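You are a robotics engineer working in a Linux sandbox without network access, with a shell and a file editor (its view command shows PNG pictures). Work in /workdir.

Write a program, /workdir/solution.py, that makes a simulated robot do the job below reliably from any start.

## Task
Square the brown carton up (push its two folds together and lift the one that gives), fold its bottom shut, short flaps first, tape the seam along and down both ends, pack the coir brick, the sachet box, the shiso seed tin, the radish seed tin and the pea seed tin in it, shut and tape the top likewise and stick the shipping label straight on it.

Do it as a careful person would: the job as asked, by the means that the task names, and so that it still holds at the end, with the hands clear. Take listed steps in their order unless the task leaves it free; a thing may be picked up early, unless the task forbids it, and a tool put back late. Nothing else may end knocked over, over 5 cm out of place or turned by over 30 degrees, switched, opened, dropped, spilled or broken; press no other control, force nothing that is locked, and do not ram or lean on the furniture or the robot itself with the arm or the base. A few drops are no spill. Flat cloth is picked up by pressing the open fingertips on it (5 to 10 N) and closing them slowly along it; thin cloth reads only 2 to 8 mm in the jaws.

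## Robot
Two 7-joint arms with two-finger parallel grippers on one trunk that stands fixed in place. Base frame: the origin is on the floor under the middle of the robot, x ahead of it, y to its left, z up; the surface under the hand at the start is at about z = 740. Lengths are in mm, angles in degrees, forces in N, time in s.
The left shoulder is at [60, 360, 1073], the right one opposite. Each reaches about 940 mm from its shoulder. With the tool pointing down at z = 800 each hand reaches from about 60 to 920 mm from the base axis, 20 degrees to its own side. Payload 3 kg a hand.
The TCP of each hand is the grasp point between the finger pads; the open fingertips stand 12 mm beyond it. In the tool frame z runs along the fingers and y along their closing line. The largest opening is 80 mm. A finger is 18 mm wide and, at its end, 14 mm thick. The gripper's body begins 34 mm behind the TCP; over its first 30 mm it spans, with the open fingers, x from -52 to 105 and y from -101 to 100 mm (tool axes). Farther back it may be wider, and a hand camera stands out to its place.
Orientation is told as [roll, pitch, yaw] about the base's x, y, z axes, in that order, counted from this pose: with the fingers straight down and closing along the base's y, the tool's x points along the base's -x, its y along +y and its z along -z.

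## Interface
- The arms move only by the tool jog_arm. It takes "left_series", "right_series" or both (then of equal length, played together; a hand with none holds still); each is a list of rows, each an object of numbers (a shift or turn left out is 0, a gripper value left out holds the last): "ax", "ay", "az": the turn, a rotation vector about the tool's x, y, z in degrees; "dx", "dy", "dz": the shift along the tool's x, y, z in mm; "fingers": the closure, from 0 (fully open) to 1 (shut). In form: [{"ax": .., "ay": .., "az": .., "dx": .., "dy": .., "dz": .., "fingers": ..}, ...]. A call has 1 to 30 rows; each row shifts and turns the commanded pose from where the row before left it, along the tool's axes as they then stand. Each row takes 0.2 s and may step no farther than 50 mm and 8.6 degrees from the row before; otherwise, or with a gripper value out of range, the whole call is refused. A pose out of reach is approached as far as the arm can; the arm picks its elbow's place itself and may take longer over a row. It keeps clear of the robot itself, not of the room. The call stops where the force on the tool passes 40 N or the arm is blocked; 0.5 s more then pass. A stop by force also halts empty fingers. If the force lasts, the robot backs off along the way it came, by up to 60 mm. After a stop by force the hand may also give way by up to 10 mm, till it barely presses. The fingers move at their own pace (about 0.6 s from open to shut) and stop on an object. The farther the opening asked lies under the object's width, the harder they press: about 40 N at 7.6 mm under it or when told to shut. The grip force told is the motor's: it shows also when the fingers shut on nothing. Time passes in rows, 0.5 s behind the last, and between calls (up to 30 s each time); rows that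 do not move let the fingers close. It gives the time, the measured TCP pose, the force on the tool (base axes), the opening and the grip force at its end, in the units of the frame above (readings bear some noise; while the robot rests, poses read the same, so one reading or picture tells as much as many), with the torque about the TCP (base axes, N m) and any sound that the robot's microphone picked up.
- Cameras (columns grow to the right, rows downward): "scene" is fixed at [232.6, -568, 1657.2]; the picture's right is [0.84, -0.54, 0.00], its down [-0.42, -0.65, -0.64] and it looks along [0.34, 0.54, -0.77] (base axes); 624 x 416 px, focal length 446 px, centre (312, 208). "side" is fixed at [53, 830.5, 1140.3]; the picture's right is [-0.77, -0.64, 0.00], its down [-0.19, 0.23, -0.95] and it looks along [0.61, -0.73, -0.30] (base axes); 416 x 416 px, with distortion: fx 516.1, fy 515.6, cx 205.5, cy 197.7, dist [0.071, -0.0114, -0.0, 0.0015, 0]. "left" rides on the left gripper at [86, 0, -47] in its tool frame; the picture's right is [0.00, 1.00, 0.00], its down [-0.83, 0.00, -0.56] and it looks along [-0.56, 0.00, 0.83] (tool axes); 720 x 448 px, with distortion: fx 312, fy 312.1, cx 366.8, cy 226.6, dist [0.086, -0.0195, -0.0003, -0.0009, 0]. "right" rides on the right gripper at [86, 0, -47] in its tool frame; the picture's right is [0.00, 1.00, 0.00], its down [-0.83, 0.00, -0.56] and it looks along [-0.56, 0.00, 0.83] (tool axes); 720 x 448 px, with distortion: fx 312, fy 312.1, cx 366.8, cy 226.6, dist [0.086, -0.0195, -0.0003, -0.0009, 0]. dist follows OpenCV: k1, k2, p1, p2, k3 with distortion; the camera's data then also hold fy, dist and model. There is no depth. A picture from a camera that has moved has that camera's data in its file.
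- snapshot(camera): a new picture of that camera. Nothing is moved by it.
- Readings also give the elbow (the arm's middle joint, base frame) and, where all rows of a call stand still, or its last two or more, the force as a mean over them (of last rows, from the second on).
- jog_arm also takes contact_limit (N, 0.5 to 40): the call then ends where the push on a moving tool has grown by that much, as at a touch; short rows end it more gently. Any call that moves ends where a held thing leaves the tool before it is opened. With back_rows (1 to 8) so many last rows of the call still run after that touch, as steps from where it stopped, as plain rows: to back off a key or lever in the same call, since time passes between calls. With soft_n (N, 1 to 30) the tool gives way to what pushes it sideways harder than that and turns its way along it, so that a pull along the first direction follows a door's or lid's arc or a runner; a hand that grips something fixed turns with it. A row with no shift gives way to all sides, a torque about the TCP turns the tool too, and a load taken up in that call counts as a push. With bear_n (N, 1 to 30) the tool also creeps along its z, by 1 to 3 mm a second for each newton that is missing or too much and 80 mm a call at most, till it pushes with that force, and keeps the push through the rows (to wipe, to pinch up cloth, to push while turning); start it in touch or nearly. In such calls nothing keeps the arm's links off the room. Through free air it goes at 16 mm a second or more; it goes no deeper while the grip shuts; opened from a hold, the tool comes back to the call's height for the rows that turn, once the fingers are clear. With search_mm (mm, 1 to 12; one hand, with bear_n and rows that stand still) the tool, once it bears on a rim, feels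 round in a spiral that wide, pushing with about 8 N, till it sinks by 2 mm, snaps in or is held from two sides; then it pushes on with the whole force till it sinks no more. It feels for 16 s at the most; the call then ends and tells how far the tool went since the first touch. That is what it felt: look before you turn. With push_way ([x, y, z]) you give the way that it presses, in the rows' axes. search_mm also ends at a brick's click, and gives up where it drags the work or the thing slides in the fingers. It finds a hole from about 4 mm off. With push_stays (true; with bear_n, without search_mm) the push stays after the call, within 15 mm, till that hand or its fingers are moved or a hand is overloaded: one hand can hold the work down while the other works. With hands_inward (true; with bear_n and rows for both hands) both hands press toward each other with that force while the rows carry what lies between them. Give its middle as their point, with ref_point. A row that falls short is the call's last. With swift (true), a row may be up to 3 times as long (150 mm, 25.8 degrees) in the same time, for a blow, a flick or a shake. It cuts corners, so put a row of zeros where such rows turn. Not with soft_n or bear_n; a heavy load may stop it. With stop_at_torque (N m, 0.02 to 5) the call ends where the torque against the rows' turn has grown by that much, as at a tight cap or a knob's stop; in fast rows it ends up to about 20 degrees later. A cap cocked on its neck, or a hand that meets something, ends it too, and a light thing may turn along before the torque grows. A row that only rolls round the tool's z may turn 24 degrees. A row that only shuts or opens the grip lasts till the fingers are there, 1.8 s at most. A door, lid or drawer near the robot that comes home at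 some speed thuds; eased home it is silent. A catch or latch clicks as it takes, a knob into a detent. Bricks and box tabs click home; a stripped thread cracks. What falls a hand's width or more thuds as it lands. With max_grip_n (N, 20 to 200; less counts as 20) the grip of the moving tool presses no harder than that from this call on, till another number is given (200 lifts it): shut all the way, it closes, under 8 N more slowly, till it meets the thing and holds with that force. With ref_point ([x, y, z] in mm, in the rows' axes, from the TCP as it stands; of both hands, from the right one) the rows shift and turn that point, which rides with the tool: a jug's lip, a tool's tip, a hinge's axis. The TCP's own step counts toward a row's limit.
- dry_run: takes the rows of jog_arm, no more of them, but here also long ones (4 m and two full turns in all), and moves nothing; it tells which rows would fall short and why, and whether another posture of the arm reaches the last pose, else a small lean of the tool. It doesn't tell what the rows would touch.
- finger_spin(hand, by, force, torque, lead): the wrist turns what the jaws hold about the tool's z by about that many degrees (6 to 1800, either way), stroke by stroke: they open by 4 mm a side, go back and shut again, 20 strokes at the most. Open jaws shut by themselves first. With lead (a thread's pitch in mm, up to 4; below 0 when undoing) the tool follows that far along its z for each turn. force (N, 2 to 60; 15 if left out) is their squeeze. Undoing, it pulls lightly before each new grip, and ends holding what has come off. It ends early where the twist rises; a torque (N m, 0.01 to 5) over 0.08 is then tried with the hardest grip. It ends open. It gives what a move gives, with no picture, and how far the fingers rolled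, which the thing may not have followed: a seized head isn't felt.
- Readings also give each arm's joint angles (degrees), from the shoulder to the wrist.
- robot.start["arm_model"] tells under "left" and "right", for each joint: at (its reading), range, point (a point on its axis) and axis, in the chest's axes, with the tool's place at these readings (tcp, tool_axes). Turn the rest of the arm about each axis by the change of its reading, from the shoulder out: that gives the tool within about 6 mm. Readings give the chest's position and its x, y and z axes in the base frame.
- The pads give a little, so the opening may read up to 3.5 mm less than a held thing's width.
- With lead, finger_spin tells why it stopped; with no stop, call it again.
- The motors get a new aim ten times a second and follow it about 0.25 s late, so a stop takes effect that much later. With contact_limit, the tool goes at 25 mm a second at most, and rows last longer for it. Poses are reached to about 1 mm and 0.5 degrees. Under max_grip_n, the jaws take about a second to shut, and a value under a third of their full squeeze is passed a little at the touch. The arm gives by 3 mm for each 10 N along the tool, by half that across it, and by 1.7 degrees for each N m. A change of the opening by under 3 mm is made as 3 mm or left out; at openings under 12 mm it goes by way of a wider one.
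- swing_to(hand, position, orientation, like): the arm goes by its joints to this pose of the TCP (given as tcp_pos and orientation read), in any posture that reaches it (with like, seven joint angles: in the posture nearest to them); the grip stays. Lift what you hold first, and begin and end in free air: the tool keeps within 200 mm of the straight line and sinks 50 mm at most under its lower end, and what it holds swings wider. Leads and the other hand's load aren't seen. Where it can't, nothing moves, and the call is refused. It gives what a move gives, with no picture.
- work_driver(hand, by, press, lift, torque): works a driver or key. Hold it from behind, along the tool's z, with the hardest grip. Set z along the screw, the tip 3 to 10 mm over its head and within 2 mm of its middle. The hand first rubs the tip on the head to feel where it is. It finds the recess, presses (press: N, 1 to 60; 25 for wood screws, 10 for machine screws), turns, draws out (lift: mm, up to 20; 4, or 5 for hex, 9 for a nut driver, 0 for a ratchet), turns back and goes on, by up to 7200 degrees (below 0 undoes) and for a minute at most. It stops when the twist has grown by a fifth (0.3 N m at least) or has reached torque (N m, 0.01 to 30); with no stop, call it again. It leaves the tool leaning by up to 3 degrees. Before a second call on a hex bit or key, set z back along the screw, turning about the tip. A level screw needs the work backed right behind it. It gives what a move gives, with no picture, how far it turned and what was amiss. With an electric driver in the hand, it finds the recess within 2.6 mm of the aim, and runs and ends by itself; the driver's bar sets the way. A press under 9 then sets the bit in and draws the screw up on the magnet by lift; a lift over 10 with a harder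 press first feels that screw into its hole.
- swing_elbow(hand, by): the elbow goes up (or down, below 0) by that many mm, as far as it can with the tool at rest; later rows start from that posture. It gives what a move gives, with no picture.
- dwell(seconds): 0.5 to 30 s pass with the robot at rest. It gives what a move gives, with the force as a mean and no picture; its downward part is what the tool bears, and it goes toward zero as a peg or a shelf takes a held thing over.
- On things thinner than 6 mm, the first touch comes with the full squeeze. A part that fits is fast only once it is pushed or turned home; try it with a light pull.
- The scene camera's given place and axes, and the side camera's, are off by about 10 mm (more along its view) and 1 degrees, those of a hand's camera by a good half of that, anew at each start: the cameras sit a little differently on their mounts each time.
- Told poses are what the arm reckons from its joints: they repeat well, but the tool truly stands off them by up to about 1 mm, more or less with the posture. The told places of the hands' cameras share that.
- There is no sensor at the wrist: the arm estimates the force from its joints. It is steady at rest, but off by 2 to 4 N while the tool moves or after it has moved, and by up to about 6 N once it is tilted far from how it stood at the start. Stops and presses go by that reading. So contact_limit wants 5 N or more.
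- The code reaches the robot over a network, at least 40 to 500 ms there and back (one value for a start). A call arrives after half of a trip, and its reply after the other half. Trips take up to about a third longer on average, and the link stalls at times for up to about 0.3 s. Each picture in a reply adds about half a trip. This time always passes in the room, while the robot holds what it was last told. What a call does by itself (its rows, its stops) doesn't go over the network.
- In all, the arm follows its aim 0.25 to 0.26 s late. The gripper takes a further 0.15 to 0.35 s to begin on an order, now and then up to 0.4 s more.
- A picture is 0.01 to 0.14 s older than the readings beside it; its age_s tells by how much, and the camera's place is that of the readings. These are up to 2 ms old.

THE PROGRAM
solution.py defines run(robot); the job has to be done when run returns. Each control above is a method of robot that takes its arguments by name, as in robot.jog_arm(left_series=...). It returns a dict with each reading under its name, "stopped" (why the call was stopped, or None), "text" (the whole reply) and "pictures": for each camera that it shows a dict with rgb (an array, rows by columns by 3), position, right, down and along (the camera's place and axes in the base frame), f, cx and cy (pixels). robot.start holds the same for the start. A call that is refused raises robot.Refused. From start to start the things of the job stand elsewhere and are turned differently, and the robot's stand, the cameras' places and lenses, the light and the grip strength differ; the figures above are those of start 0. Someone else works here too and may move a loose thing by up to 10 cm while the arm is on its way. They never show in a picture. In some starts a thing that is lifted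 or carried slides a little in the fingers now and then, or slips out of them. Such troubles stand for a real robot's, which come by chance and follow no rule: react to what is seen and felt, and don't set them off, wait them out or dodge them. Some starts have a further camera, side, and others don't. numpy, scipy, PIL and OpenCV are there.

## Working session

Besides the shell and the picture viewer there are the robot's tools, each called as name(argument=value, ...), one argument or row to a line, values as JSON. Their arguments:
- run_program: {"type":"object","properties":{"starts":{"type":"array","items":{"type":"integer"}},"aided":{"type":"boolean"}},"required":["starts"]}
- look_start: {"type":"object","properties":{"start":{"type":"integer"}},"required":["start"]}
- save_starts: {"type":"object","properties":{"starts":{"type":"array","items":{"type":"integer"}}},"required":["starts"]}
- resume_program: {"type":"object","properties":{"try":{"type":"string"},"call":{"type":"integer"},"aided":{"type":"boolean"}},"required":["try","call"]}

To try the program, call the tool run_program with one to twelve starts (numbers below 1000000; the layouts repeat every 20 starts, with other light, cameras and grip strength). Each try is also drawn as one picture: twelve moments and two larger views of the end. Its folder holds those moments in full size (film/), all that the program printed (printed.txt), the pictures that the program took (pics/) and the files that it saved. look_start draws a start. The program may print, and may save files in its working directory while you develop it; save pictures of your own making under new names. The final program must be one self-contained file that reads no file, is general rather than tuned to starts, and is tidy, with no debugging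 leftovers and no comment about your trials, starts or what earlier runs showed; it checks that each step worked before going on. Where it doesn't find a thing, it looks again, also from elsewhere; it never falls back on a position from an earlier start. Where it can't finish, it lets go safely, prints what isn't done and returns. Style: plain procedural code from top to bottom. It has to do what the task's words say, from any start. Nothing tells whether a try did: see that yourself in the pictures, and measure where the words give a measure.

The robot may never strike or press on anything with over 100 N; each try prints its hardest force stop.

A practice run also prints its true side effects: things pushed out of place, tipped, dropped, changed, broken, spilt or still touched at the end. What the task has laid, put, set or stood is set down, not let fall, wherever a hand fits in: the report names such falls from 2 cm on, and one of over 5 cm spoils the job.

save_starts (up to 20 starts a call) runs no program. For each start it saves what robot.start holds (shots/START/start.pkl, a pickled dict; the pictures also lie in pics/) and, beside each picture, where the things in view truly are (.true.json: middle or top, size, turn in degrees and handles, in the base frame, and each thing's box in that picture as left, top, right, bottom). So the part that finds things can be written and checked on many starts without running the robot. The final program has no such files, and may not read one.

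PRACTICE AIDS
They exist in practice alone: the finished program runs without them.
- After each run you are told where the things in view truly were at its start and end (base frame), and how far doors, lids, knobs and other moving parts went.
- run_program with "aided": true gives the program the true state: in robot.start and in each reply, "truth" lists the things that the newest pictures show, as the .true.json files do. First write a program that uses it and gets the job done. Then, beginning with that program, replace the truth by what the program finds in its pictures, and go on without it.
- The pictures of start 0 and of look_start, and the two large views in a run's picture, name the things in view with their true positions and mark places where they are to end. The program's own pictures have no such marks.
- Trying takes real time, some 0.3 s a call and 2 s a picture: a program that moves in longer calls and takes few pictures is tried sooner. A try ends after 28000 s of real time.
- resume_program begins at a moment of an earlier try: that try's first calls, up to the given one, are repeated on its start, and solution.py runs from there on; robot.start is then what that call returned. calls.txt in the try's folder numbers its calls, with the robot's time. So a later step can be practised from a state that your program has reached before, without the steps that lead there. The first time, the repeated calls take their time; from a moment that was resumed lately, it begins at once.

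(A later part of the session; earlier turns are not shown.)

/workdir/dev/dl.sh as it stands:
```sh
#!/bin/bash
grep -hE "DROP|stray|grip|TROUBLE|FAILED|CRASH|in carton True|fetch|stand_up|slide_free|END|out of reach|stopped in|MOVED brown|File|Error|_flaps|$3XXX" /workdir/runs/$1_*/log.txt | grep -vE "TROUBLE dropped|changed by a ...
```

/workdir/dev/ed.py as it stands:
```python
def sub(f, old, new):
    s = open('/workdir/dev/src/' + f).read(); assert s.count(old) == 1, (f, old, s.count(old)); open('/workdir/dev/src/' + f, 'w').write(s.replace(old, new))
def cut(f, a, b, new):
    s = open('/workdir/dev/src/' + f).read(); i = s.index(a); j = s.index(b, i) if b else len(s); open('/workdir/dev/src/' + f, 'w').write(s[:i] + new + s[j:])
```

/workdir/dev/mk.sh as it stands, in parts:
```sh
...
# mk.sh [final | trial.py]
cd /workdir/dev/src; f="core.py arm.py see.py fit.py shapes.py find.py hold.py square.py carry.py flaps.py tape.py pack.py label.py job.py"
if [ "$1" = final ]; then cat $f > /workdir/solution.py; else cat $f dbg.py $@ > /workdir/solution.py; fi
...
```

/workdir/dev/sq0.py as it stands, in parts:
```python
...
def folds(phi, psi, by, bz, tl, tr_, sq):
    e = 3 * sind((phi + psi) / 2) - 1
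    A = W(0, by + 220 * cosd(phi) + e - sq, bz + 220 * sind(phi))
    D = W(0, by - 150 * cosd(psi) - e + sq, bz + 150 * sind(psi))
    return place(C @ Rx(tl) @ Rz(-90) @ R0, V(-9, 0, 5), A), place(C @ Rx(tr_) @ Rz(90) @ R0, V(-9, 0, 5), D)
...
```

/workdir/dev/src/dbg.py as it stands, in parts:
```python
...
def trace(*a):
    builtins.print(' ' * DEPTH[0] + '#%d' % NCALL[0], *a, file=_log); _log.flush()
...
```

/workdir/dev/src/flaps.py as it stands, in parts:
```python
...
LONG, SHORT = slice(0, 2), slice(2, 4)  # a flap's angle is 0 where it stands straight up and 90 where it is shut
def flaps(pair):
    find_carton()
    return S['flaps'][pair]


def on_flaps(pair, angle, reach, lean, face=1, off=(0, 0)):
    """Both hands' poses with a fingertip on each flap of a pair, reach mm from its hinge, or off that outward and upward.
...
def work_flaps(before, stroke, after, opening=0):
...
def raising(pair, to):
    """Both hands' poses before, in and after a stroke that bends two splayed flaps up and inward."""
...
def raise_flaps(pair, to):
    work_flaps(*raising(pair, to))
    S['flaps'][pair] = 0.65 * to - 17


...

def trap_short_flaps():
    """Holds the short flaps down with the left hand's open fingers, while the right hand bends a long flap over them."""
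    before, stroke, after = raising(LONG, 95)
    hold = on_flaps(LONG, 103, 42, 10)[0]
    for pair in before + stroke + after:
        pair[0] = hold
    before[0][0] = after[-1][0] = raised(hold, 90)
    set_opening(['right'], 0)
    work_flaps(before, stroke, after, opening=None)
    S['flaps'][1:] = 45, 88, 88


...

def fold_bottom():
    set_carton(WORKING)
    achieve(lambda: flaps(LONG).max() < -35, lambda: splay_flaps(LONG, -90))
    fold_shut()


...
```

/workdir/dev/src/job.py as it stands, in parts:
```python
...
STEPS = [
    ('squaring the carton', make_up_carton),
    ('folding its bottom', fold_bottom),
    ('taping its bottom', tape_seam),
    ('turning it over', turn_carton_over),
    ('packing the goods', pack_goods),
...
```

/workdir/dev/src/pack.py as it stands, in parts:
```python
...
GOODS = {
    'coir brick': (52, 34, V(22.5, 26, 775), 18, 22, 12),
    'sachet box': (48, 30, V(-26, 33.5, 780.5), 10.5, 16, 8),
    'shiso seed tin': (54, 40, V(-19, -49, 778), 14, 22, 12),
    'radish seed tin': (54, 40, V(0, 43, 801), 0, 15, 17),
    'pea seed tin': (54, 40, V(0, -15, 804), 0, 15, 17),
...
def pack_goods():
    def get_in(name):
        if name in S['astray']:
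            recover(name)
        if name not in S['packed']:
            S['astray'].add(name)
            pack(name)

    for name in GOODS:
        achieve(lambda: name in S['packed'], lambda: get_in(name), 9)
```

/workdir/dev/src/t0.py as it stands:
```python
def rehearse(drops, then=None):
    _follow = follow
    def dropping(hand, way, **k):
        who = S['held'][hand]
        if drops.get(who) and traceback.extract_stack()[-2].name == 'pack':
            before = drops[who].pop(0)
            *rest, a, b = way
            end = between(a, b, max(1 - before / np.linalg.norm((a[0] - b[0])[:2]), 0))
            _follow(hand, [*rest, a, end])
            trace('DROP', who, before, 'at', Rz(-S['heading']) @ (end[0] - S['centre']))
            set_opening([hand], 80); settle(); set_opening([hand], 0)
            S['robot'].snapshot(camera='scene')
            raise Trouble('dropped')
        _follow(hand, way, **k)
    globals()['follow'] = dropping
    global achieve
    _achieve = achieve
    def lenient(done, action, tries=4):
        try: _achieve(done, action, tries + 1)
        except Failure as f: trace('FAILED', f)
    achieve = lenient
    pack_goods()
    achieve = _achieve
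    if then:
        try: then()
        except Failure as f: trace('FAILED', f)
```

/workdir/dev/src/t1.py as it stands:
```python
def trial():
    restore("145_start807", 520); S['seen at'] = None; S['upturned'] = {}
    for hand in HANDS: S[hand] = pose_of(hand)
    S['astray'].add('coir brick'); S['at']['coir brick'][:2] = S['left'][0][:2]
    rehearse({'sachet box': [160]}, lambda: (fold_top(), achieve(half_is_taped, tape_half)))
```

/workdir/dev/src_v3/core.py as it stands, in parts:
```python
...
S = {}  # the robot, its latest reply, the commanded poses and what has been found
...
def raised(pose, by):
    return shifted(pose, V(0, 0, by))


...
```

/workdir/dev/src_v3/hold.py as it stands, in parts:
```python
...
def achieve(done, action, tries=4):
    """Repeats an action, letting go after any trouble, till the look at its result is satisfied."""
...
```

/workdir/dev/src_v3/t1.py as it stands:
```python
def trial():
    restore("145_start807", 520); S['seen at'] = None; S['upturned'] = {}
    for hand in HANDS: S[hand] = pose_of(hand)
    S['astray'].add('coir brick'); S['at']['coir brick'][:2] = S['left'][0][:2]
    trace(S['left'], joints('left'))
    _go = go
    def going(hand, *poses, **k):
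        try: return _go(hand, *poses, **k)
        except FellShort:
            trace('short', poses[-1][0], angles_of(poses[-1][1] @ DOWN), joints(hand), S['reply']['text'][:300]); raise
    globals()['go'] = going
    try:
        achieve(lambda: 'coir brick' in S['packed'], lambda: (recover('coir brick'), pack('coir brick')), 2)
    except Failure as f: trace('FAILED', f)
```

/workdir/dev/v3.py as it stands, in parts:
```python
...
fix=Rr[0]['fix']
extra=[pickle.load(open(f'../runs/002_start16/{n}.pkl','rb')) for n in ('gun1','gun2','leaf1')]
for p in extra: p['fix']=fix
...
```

View /tmp/m.png

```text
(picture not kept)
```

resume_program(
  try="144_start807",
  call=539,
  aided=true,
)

```text
start 807: the program ran to its end; ended at 1870 s after 638 calls; force stops 0; side effects: sachet box was let fall 2 cm into its place; picture: runs/148_start807/film.png
truly, at the start (base frame, mm): brown carton middle [410.0, 105.0, 742.0], turned -90.0 degrees; coir brick middle [385.0, 419.0, 763.0], turned 76.0 degrees; brown carton inside top [365.0, 105.0, 818.0], turned -90.0 degrees; sachet box middle [519.0, 379.0, 761.0], turned 69.0 degrees; shiso seed tin middle [567.0, 463.0, 766.0], turned 65.0 degrees; radish seed tin middle [479.0, 489.0, 766.0], turned 75.0 degrees; pea seed tin middle [391.0, 515.0, 766.0], turned 85.0 degrees; shipping label middle [472.0, -400.0, 815.0], turned -90.0 degrees; brown carton back top flap middle [499.0, -45.0, 751.0], turned to 0.0 degrees (shut 90.0, open 0.0); carton leaflet middle [735.0, -190.0, 873.0], turned -90.0 degrees; picking board middle [465.0, 443.0, 743.0], turned 73.0 degrees; brown carton front top flap middle [499.0, 105.0, 742.0], turned to 0.0 degrees (shut 90.0, open 0.0); brown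 carton left top flap middle [495.0, 140.0, 748.0], turned to 0.0 degrees (shut 90.0, open 0.0); brown carton back wall middle [410.0, -45.0, 751.0], turned to 178.0 degrees (shut 90.0, open 0.0); brown carton right wall middle [410.0, -80.0, 744.0], turned to 2.0 degrees (shut 90.0, open 0.0); brown carton left wall middle [410.0, 140.0, 748.0], turned to 2.0 degrees (shut 90.0, open 0.0)
truly, at the end (base frame, mm): brown carton middle [430.0, -14.0, 792.0], turned 130.0 degrees; coir brick middle [453.0, 41.0, 763.0], turned 132.0 degrees; shiso seed tin middle [536.0, 54.0, 766.0], turned 9.0 degrees; radish seed tin middle [456.0, 9.0, 798.0], turned 77.0 degrees; pea seed tin middle [497.0, 47.0, 803.0], turned 90.0 degrees; shipping label middle [472.0, -400.0, 815.0], turned -90.0 degrees; brown carton right top flap middle [441.0, 94.0, 839.0], turned to 90.0 degrees (shut 90.0, open 0.0); brown carton left top flap middle [535.0, -19.0, 839.0], turned to 90.0 degrees (shut 90.0, open 0.0); brown carton front top flap middle [459.0, 11.0, 843.0], turned to 90.3 degrees (shut 90.0, open 0.0); red tape gun middle [443.0, -236.0, 769.0], turned 1.0 degrees; brown carton back top flap middle [516.0, 64.0, 843.0], turned to 90.3 degrees (shut 90.0, open 0.0); brown carton right wall middle [415.0, 123.0, 792.0], turned to 88.4 degrees (shut 90.0, open 0.0); brown carton left wall middle [560.0, -48.0, 792.0], turned to 88.4 degrees (shut 90.0, open 0.0); brown carton back wall middle [545.0, 89.0, 792.0], turned to 91.6 degrees (shut 90.0, open 0.0); label feeder middle [505.0, -400.0, 777.0], turned -90.0 degrees; picking board middle [465.0, 443.0, 743.0], turned 73.0 degrees
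truly, parts that move: brown carton back top flap turns from 90 (shut) to 0 (open) degrees: 0 at the start, -66.2 to 90.3 on the way, 90.3 at the end; brown carton front top flap turns from 90 (shut) to 0 (open) degrees: 0 at the start, -67.1 to 90.3 on the way, 90.3 at the end; brown carton left top flap turns from 90 (shut) to 0 (open) degrees: 0 at the start, -73.6 to 149.2 on the way, 90 at the end; brown carton back wall turns from 90 (shut) to 0 (open) degrees: 178 at the start, 91.5 to 178 on the way, 91.6 at the end; brown carton right wall turns from 90 (shut) to 0 (open) degrees: 2 at the start, 2 to 88.5 on the way, 88.4 at the end; brown carton left wall turns from 90 (shut) to 0 (open) degrees: 2 at the start, 2 to 88.5 on the way, 88.4 at the end; brown carton right top flap turns from 90 (shut) to 0 (open) degrees: -71.5 at the start, -71.5 to 151.9 on the way, 90 at the end; brown carton back bottom flap turns from 90 (shut) to 0 (open) degrees: 90 at the start, 90 to 90 on the way, 90 at the end
```

```bash
/workdir/dev/dl.sh 148; grep " carton up" /workdir/runs/148*/log.txt | tail -n 7 | cut -c1-170
```

```text
 #544 stray upright [399.7 329.1 90.5] q 0.37 true {centre: [402, 329, 760], yaw: 90, tilt: 5} local [-279.8 121.2 0. ]
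 #544 fetch coir brick t=945
 #544 grip [ -0. -13. 1.] [ 0. -13. -17.] clear 14 13
 #585 stray upright [402.1 401. 72.9] q 0.39 true {centre: [403, 400, 763], yaw: 73, tilt: 0} local [-333.3 169.2 0. ]
 #621 in carton True [(coir, [25, 26, 763], 6)]
 #647 [heard: thud, stopped in row 4 (left hand): the held thing left the tool; ]
 #647 TROUBLE stopped in row 4 (left hand): the held thing left the tool; [(pack, 1776), (dropping, 2075), (follow, 886), (go, 188)] L [511.6 283.3 934.8] [-1.1 1.3 -0.7] R [ 469.9 -192.1 10
 #680 stray upright [511.3 274.6 75.5] q 0.34 true {centre: [512, 274, 755], yaw: 75, tilt: 0} local [-164. 173.5 0. ]
 #680 fetch sachet box t=1144
 #680 grip [ -0. -13. -15.] [ 0. -13. -17.] clear -3 17
 #715 stray upright [533.6 361.1 73.1] q 0.32 true {centre: [534, 360, 761], yaw: 73, tilt: 0} local [-214.1 247.7 0. ]
 #742 [heard: thud, stopped in row 5 (left hand): the held thing left the tool; ]
 #742 TROUBLE stopped in row 5 (left hand): the held thing left the tool; [(pack, 1776), (dropping, 2080), (follow, 886), (go, 188)] L [536.7 361.6 929.1] [ 0.3 -0.8 -1.4] R [ 468.4 -193.2 1
 #770 stray upright [535.9 362.1 73.2] q 0.47 true {centre: [536, 361, 761], yaw: 73, tilt: 0} local [-213.5 250. 0. ]
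 #799 TROUBLE stopped in row 5 (left hand): the held thing left the tool; [(pack, 1776), (dropping, 2080), (follow, 886), (go, 188)] L [539.3 361.3 926.9] [ 0.4 -0.3 -0.7] R [ 468.6 -193.2 1
 #827 stray upright [546.8 364.5 71.8] q 0.48 true {centre: [547, 364, 761], yaw: 72, tilt: 0} local [-208.1 259.5 0. ]
 #856 [heard: thud, stopped in row 5 (left hand): the held thing left the tool; ]
 #856 TROUBLE stopped in row 5 (left hand): the held thing left the tool; [(pack, 1776), (dropping, 2080), (follow, 886), (go, 188)] L [548.9 362.7 928.8] [ 1.3 -1.1 -2.6] R [ 468.7 -193.1 1
 #885 stray upright [546.2 364. 71.5] q 0.49 true {centre: [546, 363, 761], yaw: 71, tilt: 0} local [-208.2 258.8 0. ]
 #921 in carton True [(coir, [28, 27, 763], 6), (sach, [-27, 36, 761], 7)]
 #954 in carton True [(coir, [25, 24, 763], 6), (sach, [-28, 32, 761], 7), (shis, [-20, -48, 766], 5)]
 #988 in carton True [(coir, [25, 24, 763], 6), (sach, [-28, 32, 761], 7), (shis, [-20, -48, 766], 5), (radi, [-1, 43, 798], 5)]
 #1022 in carton True [(coir, [25, 24, 763], 6), (sach, [-28, 33, 761], 7), (shis, [-21, -48, 766], 5), (radi, [-2, 43, 798], 5), (pea , [1, -14, 803], 8)]
#1029 raise_flaps slice(2, 4, None) 8 t=1633
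#1050 fold_short_flaps t=1671
#1067 raise_flaps slice(0, 2, None) 95 t=1702
#1158 END t=1870 cpu 59
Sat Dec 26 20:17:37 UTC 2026
 #961 carton upright [485.6  36.6 -48.9  -0.4 -66.1 -67.1 -71.9 -74.1] true [428.0, -15.0, 792.0] 131.0/90 baT=-66 frT=-67 leT=-73 riT=-71
 #995 carton upright [485.6  37.  -49.   -0.6 -65.5 -67.1 -71.9 -74.6] true [428.0, -15.0, 792.0] 131.0/90 baT=-66 frT=-67 leT=-73 riT=-71
#1029 carton upright [485.7  37.  -48.9  -0.4 -66.  -67.2 -72.  -74.4] true [428.0, -15.0, 792.0] 131.0/90 baT=-66 frT=-67 leT=-73 riT=-71
#1050 carton upright [485.4  37.2 -49.3  -0.6 -65.8 -66.7 -12.4 -13.4] true [429.0, -15.0, 792.0] 130.0/90 baT=-66 frT=-67 leT=-14 riT=-13
#1067 carton upright [485.3  37.4 -49.3  -1.  -65.7 -66.6  89.5  88.8] true [429.0, -15.0, 792.0] 130.0/90 baT=-66 frT=-67 leT=87 riT=88
#1090 carton upright [487.1  38.1 -49.8  -1.5  42.1  39.4  89.9  88.8] true [430.0, -14.0, 792.0] 130.0/90 baT=40 frT=39 leT=88 riT=88
#1158 carton upright [487.3  38.6 -49.9  -1.5  90.   90.   90.   89.7] true [430.0, -14.0, 792.0] 130.0/90 baT=90 frT=90 leT=90 riT=90
```

```bash
cd /workdir/dev; sed -n '/^#885/,/^#921/p' ../runs/148*/log.txt | cut -c1-250; grep -c "changed by as much" ../runs/14[025]_*/log.txt | tr '\n' ' ' | sed 's#../runs/##g; s#/log.txt##g'; echo; for d in ../runs/14[02]_*; do sed -n '/ pack sachet/,/ pack shiso/p' $d/log.txt | grep -E "changed by" | cut -c1-60; done | head; sed -n '905,921p' ../runs/148*/calls.txt | head -0; awk '$1>=925 && $1<=941' ../runs/148*/calls.txt | tr '\n' ';'
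```

```text
#885 pack sachet box t=1418
 #895 carton upright [488.7  36.7 -48.6  -0.5 -65.8 -67.1 -71.8 -74.1] true [432.0, -15.0, 792.0] 131.0/90 baT=-66 frT=-67 leT=-74 riT=-72
 #902 found sachet box q 1.05 [546.2 363.5  71.6] err [0.2 0.5 0.6]
 #907 close look yellow q 0.88 [-0.2  0.2 -0.1]
 #915 ["stopped in row 14 (left hand): the force on the tool changed by as much as was asked; the commanded pose now lies on the row's line, as far along as the tool go"]
 #921 in carton True [('coir', [28.0, 27.0, 763.0], 6), ('sach', [-27.0, 36.0, 761.0], 7)]
#921 pack shiso seed tin t=1471
140_start700:1 140_start701:1 140_start702:0 140_start704:3 140_start705:2 140_start707:1 140_start710:0 140_start713:2 142_start706:1 142_start708:1 142_start709:1 142_start711:1 142_start712:0 142_start714:2 142_start715:0 142_start716:0 142_start717:2 142_start719:1 145_start807:1 
 #548 ["stopped in row 14 (left hand): the force on the tool
 #614 ["stopped in row 14 (left hand): the force on the tool
 #524 ["stopped in row 14 (left hand): the force on the tool
 #509 ["stopped in row 14 (left hand): the force on the tool
 #576 ["stopped in row 14 (left hand): the force on the tool
925 1445.6 s jog_arm;926 1445.7 s snapshot;927 1449.0 s jog_arm;928 1450.9 s jog_arm;929 1452.2 s jog_arm;930 1453.5 s jog_arm;931 1455.2 s jog_arm;932 1458.5 s jog_arm;933 1460.2 s jog_arm;934 1464.0 s jog_arm;935 1465.3 s jog_arm;936 1466.9 s jog_arm;937 1468.2 s jog_arm;938 1469.7 s jog_arm;939 1471.1 s jog_arm;940 1471.3 s snapshot;941 1474.4 s jog_arm;
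```

```bash
cd /workdir/dev; python3 - <<'E'
from ed import *
sub('pack.py', "lambda: get_in(name), 9)", "lambda: get_in(name), 12)")
sub('t0.py', "before = drops[who].pop(0)", "before = drops[who][0]")
sub('t0.py', "            trace('DROP'", "            drops[who].pop(0); trace('DROP'")
sub('t1.py', "{'sachet box': [160]}", "{'coir brick': [110]}")
E
./mk.sh t0.py t1.py
```

```text
ok
```

resume_program(
  try="144_start807",
  call=539,
  aided=true,
)

```text
start 807: the program ran to its end; ended at 1634 s after 440 calls; force stops 0; side effects: kit coir was dropped, not set down; coir brick was let fall 14 cm into its place; picture: runs/149_start807/film.png
truly, at the start (base frame, mm): brown carton middle [410.0, 105.0, 742.0], turned -90.0 degrees; coir brick middle [385.0, 419.0, 763.0], turned 76.0 degrees; brown carton inside top [365.0, 105.0, 818.0], turned -90.0 degrees; sachet box middle [519.0, 379.0, 761.0], turned 69.0 degrees; shiso seed tin middle [567.0, 463.0, 766.0], turned 65.0 degrees; radish seed tin middle [479.0, 489.0, 766.0], turned 75.0 degrees; pea seed tin middle [391.0, 515.0, 766.0], turned 85.0 degrees; shipping label middle [472.0, -400.0, 815.0], turned -90.0 degrees; brown carton back top flap middle [499.0, -45.0, 751.0], turned to 0.0 degrees (shut 90.0, open 0.0); carton leaflet middle [735.0, -190.0, 873.0], turned -90.0 degrees; picking board middle [465.0, 443.0, 743.0], turned 73.0 degrees; brown carton front top flap middle [499.0, 105.0, 742.0], turned to 0.0 degrees (shut 90.0, open 0.0); brown carton left top flap middle [495.0, 140.0, 748.0], turned to 0.0 degrees (shut 90.0, open 0.0); brown carton back wall middle [410.0, -45.0, 751.0], turned to 178.0 degrees (shut 90.0, open 0.0); brown carton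 right wall middle [410.0, -80.0, 744.0], turned to 2.0 degrees (shut 90.0, open 0.0); brown carton left wall middle [410.0, 140.0, 748.0], turned to 2.0 degrees (shut 90.0, open 0.0)
truly, at the end (base frame, mm): brown carton middle [429.0, -17.0, 792.0], turned 130.0 degrees; coir brick middle [469.0, 25.0, 762.0], turned -67.0 degrees; shiso seed tin middle [552.0, 25.0, 773.0], turned 103.0 degrees; radish seed tin middle [455.0, 4.0, 799.0], turned 76.0 degrees; pea seed tin middle [499.0, 41.0, 799.0], turned 85.0 degrees; shipping label middle [472.0, -400.0, 815.0], turned -90.0 degrees; brown carton left top flap middle [534.0, -23.0, 839.0], turned to 90.0 degrees (shut 90.0, open 0.0); brown carton right top flap middle [440.0, 91.0, 839.0], turned to 90.0 degrees (shut 90.0, open 0.0); brown carton front top flap middle [458.0, 8.0, 843.0], turned to 90.3 degrees (shut 90.0, open 0.0); red tape gun middle [444.0, -236.0, 769.0], turned 1.0 degrees; brown carton back top flap middle [515.0, 60.0, 843.0], turned to 90.3 degrees (shut 90.0, open 0.0); brown carton right wall middle [415.0, 120.0, 792.0], turned to 88.6 degrees (shut 90.0, open 0.0); brown carton left wall middle [559.0, -51.0, 792.0], turned to 88.6 degrees (shut 90.0, open 0.0); brown carton back wall middle [544.0, 85.0, 792.0], turned to 91.4 degrees (shut 90.0, open 0.0); label feeder middle [505.0, -400.0, 777.0], turned -90.0 degrees; post cap middle [599.0, 275.0, 1436.0], turned -90.0 degrees
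truly, parts that move: brown carton back top flap turns from 90 (shut) to 0 (open) degrees: 0 at the start, -66.2 to 90.3 on the way, 90.3 at the end; brown carton front top flap turns from 90 (shut) to 0 (open) degrees: 0 at the start, -67.1 to 90.3 on the way, 90.3 at the end; brown carton left top flap turns from 90 (shut) to 0 (open) degrees: 0 at the start, -73.6 to 111.5 on the way, 90 at the end; brown carton back wall turns from 90 (shut) to 0 (open) degrees: 178 at the start, 91.3 to 178 on the way, 91.4 at the end; brown carton right wall turns from 90 (shut) to 0 (open) degrees: 2 at the start, 2 to 88.7 on the way, 88.6 at the end; brown carton left wall turns from 90 (shut) to 0 (open) degrees: 2 at the start, 2 to 88.7 on the way, 88.6 at the end; brown carton right top flap turns from 90 (shut) to 0 (open) degrees: -71.5 at the start, -71.5 to 115.6 on the way, 90 at the end; brown carton back bottom flap turns from 90 (shut) to 0 (open) degrees: 90 at the start, 89.9 to 90 on the way, 90 at the end
```

```bash
/workdir/dev/dl.sh 149; grep " carton up" /workdir/runs/149*/log.txt | tail -n 5 | cut -c1-170
```

```text
 #544 stray upright [399.6 329.4 90.8] q 0.38 true {centre: [402, 329, 760], yaw: 90, tilt: 5} local [-280. 121.3 0. ]
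 #544 fetch coir brick t=945
 #544 grip [ -0. -13. 1.] [ 0. -13. -17.] clear 13 13
 #586 stray upright [402.5 401.9 72.4] q 0.39 true {centre: [403, 401, 763], yaw: 72, tilt: 0} local [-333.7 169.8 0. ]
 #614 DROP coir brick 110 at [-111.8 42.8 936.9]
 #636 in carton True [(coir, [6, 15, 763], 177)]
 #670 in carton True [(coir, [7, 15, 763], 177), (sach, [-50, 30, 771], 90)]
 #703 in carton True [(coir, [5, 19, 763], 177), (sach, [-51, 27, 771], 90), (shis, [-50, -44, 774], 88)]
 #734 in carton True [(coir, [5, 20, 763], 177), (sach, [-52, 30, 771], 90), (shis, [-51, -43, 774], 88), (radi, [-2, 44, 799], 3)]
 #765 in carton True [(coir, [5, 20, 763], 177), (sach, [-52, 30, 771], 90), (shis, [-51, -42, 774], 88), (radi, [-2, 44, 799], 3), (pea , [-2, -15, 799], 3)]
#772 raise_flaps slice(2, 4, None) 8 t=1290
#793 fold_short_flaps t=1326
#811 trap_short_flaps t=1359
#835 raise_flaps slice(0, 2, None) 95 t=1406
#854 raise_flaps slice(0, 2, None) 95 t=1442
#960 END t=1634 cpu 39
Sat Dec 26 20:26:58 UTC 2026
#835 carton upright [495.3  33.  -50.3  -1.6 -65.6  36.3  88.4  89.1] true [438.0, -18.0, 792.0] 130.0/90 baT=-66 frT=35 leT=87 riT=83
#854 carton upright [454.4  -1.9 -49.2  -1.6   8.   40.8  89.4  89.4] true [398.0, -55.0, 792.0] 131.0/90 baT=7 frT=39 leT=88 riT=84
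#873 carton upright [439.2 -12.  -47.5  -1.3  33.2  43.5  90.   89.7] true [384.0, -66.0, 792.0] 133.0/90 baT=32 frT=42 leT=88 riT=87
 #891 carton upright [486.8  35.2 -50.1  -1.3  33.6  42.7  90.   90. ] true [429.0, -16.0, 792.0] 130.0/90 baT=32 frT=42 leT=88 riT=87
#960 carton upright [486.5  34.8 -50.1  -1.2  90.   90.   84.4  90. ] true [429.0, -17.0, 792.0] 130.0/90 baT=90 frT=90 leT=90 riT=90
```

```bash
cd /workdir/dev; python3 - <<'E'
from ed import *
cut('flaps.py', 'def trap_short_flaps', 'def fold_bottom', '''def fold_long_flaps():
    """Bends the long flaps over the short ones. Where those may spring up, one hand holds them down while the other folds."""
    if not S['misplaced'] or flaps(LONG).max() > -35:
        return raise_flaps(LONG, 90 if S['form'] == 'bottom up' else 95)
    before, stroke, after = raising(LONG, 95)
    lefts, rights = zip(*before, *stroke)
    hold = on_flaps(LONG, 103, 42, 10)[0]
    first = [(raised(hold, 90), rights[0])] + [(hold, right) for right in rights[1:]]
    second = [(left, rights[-1]) for left in (raised(hold, 90), *lefts)]
    work_flaps(first[:2], first[2:] + second, after, opening=80)
    S['flaps'][:] = 45, 45, 88, 88


def fold_shut():
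    achieve(lambda: flaps(SHORT).min() > 55, fold_short_flaps)
    achieve(lambda: flaps(LONG).min() > 28, fold_long_flaps)


''')
sub('dbg.py', "trap_short_flaps", "fold_long_flaps")
E
cat > src/t2.py <<'E'
def _dropping_pack():
    rng = np.random.default_rng(int(abs(S['at']['label'][0]) * 1000))
    names = list(GOODS); chosen = rng.permutation(5)[:2]
    drops = {names[chosen[0]]: [rng.uniform(40, 150)], names[chosen[1]]: [rng.uniform(160, 215)]}
    if chosen[0] > 1 and chosen[1] > 1: drops[names[rng.integers(2)]] = [rng.uniform(160, 215)]
    trace('plan', drops)
    keep = follow
    rehearse(drops)
    globals()['follow'] = keep
STEPS[4] = ('packing the goods', _dropping_pack)
E
./mk.sh t0.py t2.py
```

```text
ok
```

run_program(
  starts=[700,704,709,716],
  aided=true,
)

```text
start 700: the program ran to its end; ended at 3332 s after 2138 calls; force stops 4, the hardest at 55 N; side effects: kit pea was dropped, not set down; kit coir was dropped, not set down; coir brick was let fall 15 cm into its place; pea seed tin was let fall 18 cm into its place; picture: runs/150_start700/film.png
truly, at the start (base frame, mm): brown carton middle [589.0, 55.0, 742.0], turned -93.0 degrees; coir brick middle [550.0, 404.0, 763.0], turned 35.0 degrees; brown carton inside top [545.0, 57.0, 818.0], turned -93.0 degrees; sachet box middle [625.0, 286.0, 761.0], turned 28.0 degrees; shiso seed tin middle [716.0, 318.0, 766.0], turned 24.0 degrees; radish seed tin middle [667.0, 395.0, 766.0], turned 34.0 degrees; pea seed tin middle [617.0, 473.0, 766.0], turned 44.0 degrees; shipping label middle [639.0, -456.0, 815.0], turned -101.0 degrees; brown carton back bottom flap middle [492.0, -89.0, 751.0], turned to 0.0 degrees (shut 90.0, open 0.0); brown carton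 right bottom flap middle [493.0, -125.0, 744.0], turned to -0.0 degrees (shut 90.0, open 0.0); brown carton back wall middle [580.0, -95.0, 751.0], turned to 178.0 degrees (shut 90.0, open 0.0); brown carton right wall middle [578.0, -130.0, 744.0], turned to 2.0 degrees (shut 90.0, open 0.0); picking board middle [626.0, 370.0, 743.0], turned 32.0 degrees; red tape gun middle [574.0, -287.0, 769.0], turned 9.0 degrees; brown carton back top flap middle [669.0, -100.0, 751.0], turned to 0.0 degrees (shut 90.0, open 0.0); brown carton front bottom flap middle [501.0, 60.0, 742.0], turned to 0.0 degrees (shut 90.0, open 0.0)
truly, at the end (base frame, mm): brown carton middle [460.0, -106.0, 792.0], turned 133.0 degrees; coir brick middle [533.0, 202.0, 757.0], turned 84.0 degrees; brown carton inside top [516.0, -54.0, 748.0], turned 133.0 degrees; sachet box middle [510.0, -91.0, 761.0], turned 136.0 degrees; shiso seed tin middle [562.0, -31.0, 766.0], turned -55.0 degrees; radish seed tin middle [468.0, -67.0, 772.0], turned 42.0 degrees; pea seed tin middle [428.0, -31.0, 767.0], turned -147.0 degrees; shipping label middle [639.0, -456.0, 815.0], turned -101.0 degrees; brown carton front top flap middle [463.0, -104.0, 881.0], turned to 5.2 degrees (shut 90.0, open 0.0); brown carton back top flap middle [576.0, 11.0, 880.0], turned to -16.7 degrees (shut 90.0, open 0.0); brown carton right top flap middle [464.0, 4.0, 848.0], turned to 77.0 degrees (shut 90.0, open 0.0); brown carton left top flap middle [564.0, -106.0, 836.0], turned to 94.6 degrees (shut 90.0, open 0.0); red tape gun middle [575.0, -288.0, 769.0], turned 9.0 degrees; brown carton left wall middle [591.0, -132.0, 793.0], turned to 87.4 degrees (shut 90.0, open 0.0); brown carton right wall middle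 [438.0, 30.0, 793.0], turned to 87.4 degrees (shut 90.0, open 0.0); brown carton back wall middle [568.0, 4.0, 793.0], turned to 92.6 degrees (shut 90.0, open 0.0)
truly, parts that move: brown carton back bottom flap turns from 90 (shut) to 0 (open) degrees: 0 at the start, -90.2 to 90.3 on the way, 89.9 at the end; brown carton right bottom flap turns from 90 (shut) to 0 (open) degrees: -0 at the start, -0 to 151.3 on the way, 89.7 at the end; brown carton back wall turns from 90 (shut) to 0 (open) degrees: 178 at the start, 45 to 178 on the way, 92.6 at the end; brown carton right wall turns from 90 (shut) to 0 (open) degrees: 2 at the start, 2 to 135 on the way, 87.4 at the end; brown carton back top flap turns from 90 (shut) to 0 (open) degrees: 0 at the start, -114.8 to 1.1 on the way, -16.7 at the end; brown carton front bottom flap turns from 90 (shut) to 0 (open) degrees: 0 at the start, -88.7 to 90.3 on the way, 89.9 at the end; brown carton left bottom flap turns from 90 (shut) to 0 (open) degrees: 0 at the start, 0 to 150.3 on the way, 89.7 at the end; brown carton right top flap turns from 90 (shut) to 0 (open) degrees: -0 at the start, -125.8 to 132.2 on the way, 77 at the end
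Stopped, because stopped in row 16 (right hand): the force on the tool passed its limit at 48 N (the readings are from after the stop); the commanded pose is now the measured one. Not done: folding its top, taping its top, sticking the label on.

start 704: the program ran to its end; ended at 1970 s after 1053 calls; force stops 0; side effects: kit pea was dropped, not set down; picture: runs/150_start704/film.png
truly, at the start (base frame, mm): brown carton middle [483.0, 106.0, 742.0], turned -70.0 degrees; coir brick middle [494.0, 349.0, 763.0], turned 177.0 degrees; brown carton inside top [441.0, 91.0, 818.0], turned -70.0 degrees; sachet box middle [509.0, 488.0, 761.0], turned 170.0 degrees; shiso seed tin middle [417.0, 520.0, 766.0], turned 166.0 degrees; radish seed tin middle [408.0, 428.0, 766.0], turned 176.0 degrees; pea seed tin middle [398.0, 337.0, 766.0], turned -174.0 degrees; shipping label middle [533.0, -408.0, 815.0], turned -92.0 degrees; picking board middle [455.0, 423.0, 743.0], turned 174.0 degrees; carton leaflet middle [842.0, -147.0, 873.0], turned -83.0 degrees; brown carton back top flap middle [617.0, -6.0, 751.0], turned to 0.0 degrees (shut 90.0, open 0.0); brown carton right top flap middle [625.0, -40.0, 744.0], turned to -0.0 degrees (shut 90.0, open 0.0); brown carton back wall middle [533.0, -35.0, 751.0], turned to 178.0 degrees (shut 90.0, open 0.0); brown carton right wall middle [545.0, -69.0, 744.0], turned to 2.0 degrees (shut 90.0, open 0.0); brown carton front top flap middle [566.0, 136.0, 742.0], turned to 0.0 degrees (shut 90.0, open 0.0); brown carton right bottom flap middle [465.0, -97.0, 744.0], turned to -0.0 degrees (shut 90.0, open 0.0)
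truly, at the end (base frame, mm): brown carton middle [510.0, 95.0, 792.0], turned 29.0 degrees; coir brick middle [559.0, 61.0, 763.0], turned 30.0 degrees; brown carton inside top [547.0, 28.0, 748.0], turned 29.0 degrees; sachet box middle [607.0, -6.0, 771.0], turned -150.0 degrees; shiso seed tin middle [531.0, -23.0, 767.0], turned 8.0 degrees; radish seed tin middle [484.0, 44.0, 773.0], turned 113.0 degrees; pea seed tin middle [615.0, 76.0, 767.0], turned -167.0 degrees; shipping label middle [568.0, 0.0, 845.0], turned -61.0 degrees; brown carton front top flap middle [529.0, 62.0, 843.0], turned to 90.1 degrees (shut 90.0, open 0.0); brown carton back top flap middle [570.0, -4.0, 843.0], turned to 90.1 degrees (shut 90.0, open 0.0); brown carton left top flap middle [484.0, -5.0, 839.0], turned to 89.8 degrees (shut 90.0, open 0.0); red tape gun middle [464.0, -246.0, 769.0], turned 12.0 degrees; brown carton right top flap middle [615.0, 63.0, 839.0], turned to 89.8 degrees (shut 90.0, open 0.0); brown carton back wall middle [588.0, -37.0, 792.0], turned to 92.0 degrees (shut 90.0, open 0.0); brown carton left wall middle [451.0, -25.0, 792.0], turned to 88.0 degrees (shut 90.0, open 0.0); brown carton right wall middle [648.0, 82.0, 792.0], turned to 88.0 degrees (shut 90.0, open 0.0)
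truly, parts that move: brown carton back top flap turns from 90 (shut) to 0 (open) degrees: 0 at the start, -115.8 to 90.3 on the way, 90.1 at the end; brown carton right top flap turns from 90 (shut) to 0 (open) degrees: -0 at the start, -126.9 to 111.6 on the way, 89.8 at the end; brown carton back wall turns from 90 (shut) to 0 (open) degrees: 178 at the start, 45 to 178 on the way, 92 at the end; brown carton right wall turns from 90 (shut) to 0 (open) degrees: 2 at the start, 2 to 135 on the way, 88 at the end; brown carton front top flap turns from 90 (shut) to 0 (open) degrees: 0 at the start, -118.3 to 90.3 on the way, 90.1 at the end; brown carton right bottom flap turns from 90 (shut) to 0 (open) degrees: -0 at the start, -0 to 152 on the way, 89.7 at the end; brown carton left top flap turns from 90 (shut) to 0 (open) degrees: 0 at the start, -126.2 to 113.1 on the way, 89.8 at the end; brown carton left wall turns from 90 (shut) to 0 (open) degrees: 2 at the start, 2 to 135 on the way, 88 at the end
The carton is packed, taped and labelled.

start 709: the program ran to its end; ended at 2816 s after 1756 calls; force stops 0; side effects: none; picture: runs/150_start709/film.png
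truly, at the start (base frame, mm): brown carton middle [460.0, -45.0, 742.0], turned -90.0 degrees; coir brick middle [443.0, 349.0, 763.0], turned 25.0 degrees; brown carton inside top [415.0, -45.0, 818.0], turned -90.0 degrees; sachet box middle [496.0, 220.0, 761.0], turned 18.0 degrees; shiso seed tin middle [591.0, 235.0, 766.0], turned 14.0 degrees; radish seed tin middle [556.0, 320.0, 766.0], turned 24.0 degrees; pea seed tin middle [521.0, 406.0, 766.0], turned 34.0 degrees; shipping label middle [522.0, -550.0, 815.0], turned -90.0 degrees; brown carton back top flap middle [549.0, -195.0, 751.0], turned to 0.0 degrees (shut 90.0, open 0.0); brown carton back wall middle [460.0, -195.0, 751.0], turned to 178.0 degrees (shut 90.0, open 0.0); brown carton front top flap middle [549.0, -45.0, 742.0], turned to 0.0 degrees (shut 90.0, open 0.0); brown carton left top flap middle [545.0, -10.0, 748.0], turned to 0.0 degrees (shut 90.0, open 0.0); brown carton left wall middle [460.0, -10.0, 748.0], turned to 2.0 degrees (shut 90.0, open 0.0); brown carton right wall middle [460.0, -230.0, 744.0], turned to 2.0 degrees (shut 90.0, open 0.0); brown carton back bottom flap middle [371.0, -195.0, 751.0], turned to 0.0 degrees (shut 90.0, open 0.0); picking board middle [512.0, 302.0, 743.0], turned 22.0 degrees
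truly, at the end (base frame, mm): brown carton middle [506.0, -43.0, 792.0], turned 28.0 degrees; coir brick middle [552.0, -77.0, 763.0], turned -151.0 degrees; brown carton inside top [542.0, -110.0, 748.0], turned 28.0 degrees; sachet box middle [497.0, -98.0, 762.0], turned -152.0 degrees; shiso seed tin middle [524.0, -114.0, 798.0], turned 168.0 degrees; radish seed tin middle [577.0, -151.0, 770.0], turned -153.0 degrees; pea seed tin middle [534.0, -61.0, 799.0], turned -65.0 degrees; shipping label middle [562.0, -138.0, 845.0], turned -62.0 degrees; brown carton front top flap middle [524.0, -76.0, 843.0], turned to 90.1 degrees (shut 90.0, open 0.0); brown carton back top flap middle [563.0, -143.0, 843.0], turned to 90.1 degrees (shut 90.0, open 0.0); red tape gun middle [492.0, -379.0, 769.0], turned 2.0 degrees; brown carton left top flap middle [478.0, -144.0, 839.0], turned to 89.8 degrees (shut 90.0, open 0.0); brown carton right top flap middle [609.0, -75.0, 839.0], turned to 89.8 degrees (shut 90.0, open 0.0); brown carton back wall middle [581.0, -177.0, 792.0], turned to 91.2 degrees (shut 90.0, open 0.0); brown carton left wall middle [445.0, -162.0, 792.0], turned to 88.8 degrees (shut 90.0, open 0.0); brown carton right wall middle [642.0, -57.0, 792.0], turned to 88.8 degrees (shut 90.0, open 0.0)
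truly, parts that move: brown carton back top flap turns from 90 (shut) to 0 (open) degrees: 0 at the start, -115.5 to 90.3 on the way, 90.1 at the end; brown carton back wall turns from 90 (shut) to 0 (open) degrees: 178 at the start, 45 to 178 on the way, 91.2 at the end; brown carton front top flap turns from 90 (shut) to 0 (open) degrees: 0 at the start, -118.1 to 90.3 on the way, 90.1 at the end; brown carton left top flap turns from 90 (shut) to 0 (open) degrees: 0 at the start, -124.4 to 105.8 on the way, 89.8 at the end; brown carton left wall turns from 90 (shut) to 0 (open) degrees: 2 at the start, 2 to 135 on the way, 88.8 at the end; brown carton right wall turns from 90 (shut) to 0 (open) degrees: 2 at the start, 2 to 135 on the way, 88.8 at the end; brown carton back bottom flap turns from 90 (shut) to 0 (open) degrees: 0 at the start, -88.6 to 90.3 on the way, 90 at the end; brown carton right bottom flap turns from 90 (shut) to 0 (open) degrees: -0 at the start, -0 to 150.7 on the way, 89.7 at the end
The carton is packed, taped and labelled.

start 716: the program ran to its end; ended at 2842 s after 1630 calls; force stops 4, the hardest at 46 N; side effects: kit radish was dropped, not set down; radish seed tin was let fall 15 cm into its place; picture: runs/150_start716/film.png
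truly, at the start (base frame, mm): brown carton middle [560.0, 105.0, 742.0], turned -90.0 degrees; coir brick middle [514.0, 429.0, 763.0], turned 44.0 degrees; brown carton inside top [515.0, 105.0, 818.0], turned -90.0 degrees; sachet box middle [606.0, 323.0, 761.0], turned 37.0 degrees; shiso seed tin middle [691.0, 368.0, 766.0], turned 33.0 degrees; radish seed tin middle [631.0, 437.0, 766.0], turned 43.0 degrees; pea seed tin middle [571.0, 507.0, 766.0], turned 53.0 degrees; shipping label middle [622.0, -400.0, 815.0], turned -90.0 degrees; brown carton back top flap middle [649.0, -45.0, 751.0], turned to 0.0 degrees (shut 90.0, open 0.0); brown carton back wall middle [560.0, -45.0, 751.0], turned to 178.0 degrees (shut 90.0, open 0.0); brown carton right top flap middle [645.0, -80.0, 744.0], turned to -0.0 degrees (shut 90.0, open 0.0); brown carton right wall middle [560.0, -80.0, 744.0], turned to 2.0 degrees (shut 90.0, open 0.0); picking board middle [595.0, 406.0, 743.0], turned 41.0 degrees; brown carton back bottom flap middle [471.0, -45.0, 751.0], turned to 0.0 degrees (shut 90.0, open 0.0); brown carton right bottom flap middle [475.0, -80.0, 744.0], turned to -0.0 degrees (shut 90.0, open 0.0); brown carton front top flap middle [649.0, 105.0, 742.0], turned to 0.0 degrees (shut 90.0, open 0.0)
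truly, at the end (base frame, mm): brown carton middle [512.0, -24.0, 792.0], turned 134.0 degrees; coir brick middle [539.0, 24.0, 762.0], turned 132.0 degrees; brown carton inside top [567.0, 30.0, 748.0], turned 134.0 degrees; sachet box middle [551.0, 116.0, 806.0], turned -37.0 degrees; shiso seed tin middle [620.0, 44.0, 767.0], turned -102.0 degrees; radish seed tin middle [498.0, 68.0, 774.0], turned 111.0 degrees; pea seed tin middle [580.0, 36.0, 803.0], turned 53.0 degrees; shipping label middle [622.0, -400.0, 815.0], turned -90.0 degrees; brown carton right top flap middle [496.0, 105.0, 876.0], turned to 15.7 degrees (shut 90.0, open 0.0); brown carton front top flap middle [486.0, -48.0, 857.0], turned to -67.9 degrees (shut 90.0, open 0.0); brown carton left top flap middle [630.0, -37.0, 873.0], turned to 28.0 degrees (shut 90.0, open 0.0); brown carton back top flap middle [645.0, 110.0, 858.0], turned to -66.2 degrees (shut 90.0, open 0.0); red tape gun middle [593.0, -236.0, 769.0], turned 1.0 degrees; brown carton right wall middle [488.0, 112.0, 792.0], turned to 88.1 degrees (shut 90.0, open 0.0); brown carton left wall middle [643.0, -49.0, 792.0], turned to 88.1 degrees (shut 90.0, open 0.0); brown carton back wall middle [619.0, 86.0, 792.0], turned to 91.9 degrees (shut 90.0, open 0.0)
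truly, parts that move: brown carton back top flap turns from 90 (shut) to 0 (open) degrees: 0 at the start, -115.7 to 1.2 on the way, -66.2 at the end; brown carton back wall turns from 90 (shut) to 0 (open) degrees: 178 at the start, 45 to 178 on the way, 91.9 at the end; brown carton right top flap turns from 90 (shut) to 0 (open) degrees: -0 at the start, -127.8 to 67.3 on the way, 15.7 at the end; brown carton right wall turns from 90 (shut) to 0 (open) degrees: 2 at the start, 2 to 135 on the way, 88.1 at the end; brown carton back bottom flap turns from 90 (shut) to 0 (open) degrees: 0 at the start, -89.1 to 90.3 on the way, 90 at the end; brown carton right bottom flap turns from 90 (shut) to 0 (open) degrees: -0 at the start, -0 to 150.7 on the way, 89.7 at the end; brown carton front top flap turns from 90 (shut) to 0 (open) degrees: 0 at the start, -119 to 1.3 on the way, -67.9 at the end; brown carton left bottom flap turns from 90 (shut) to 0 (open) degrees: 0 at the start, 0 to 150.4 on the way, 89.7 at the end
Stopped, because stopped in row 24 (left hand): the force on the tool passed its limit at 44 N (the readings are from after the stop); the commanded pose is now the measured one. Not done: folding its top, taping its top, sticking the label on.
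```

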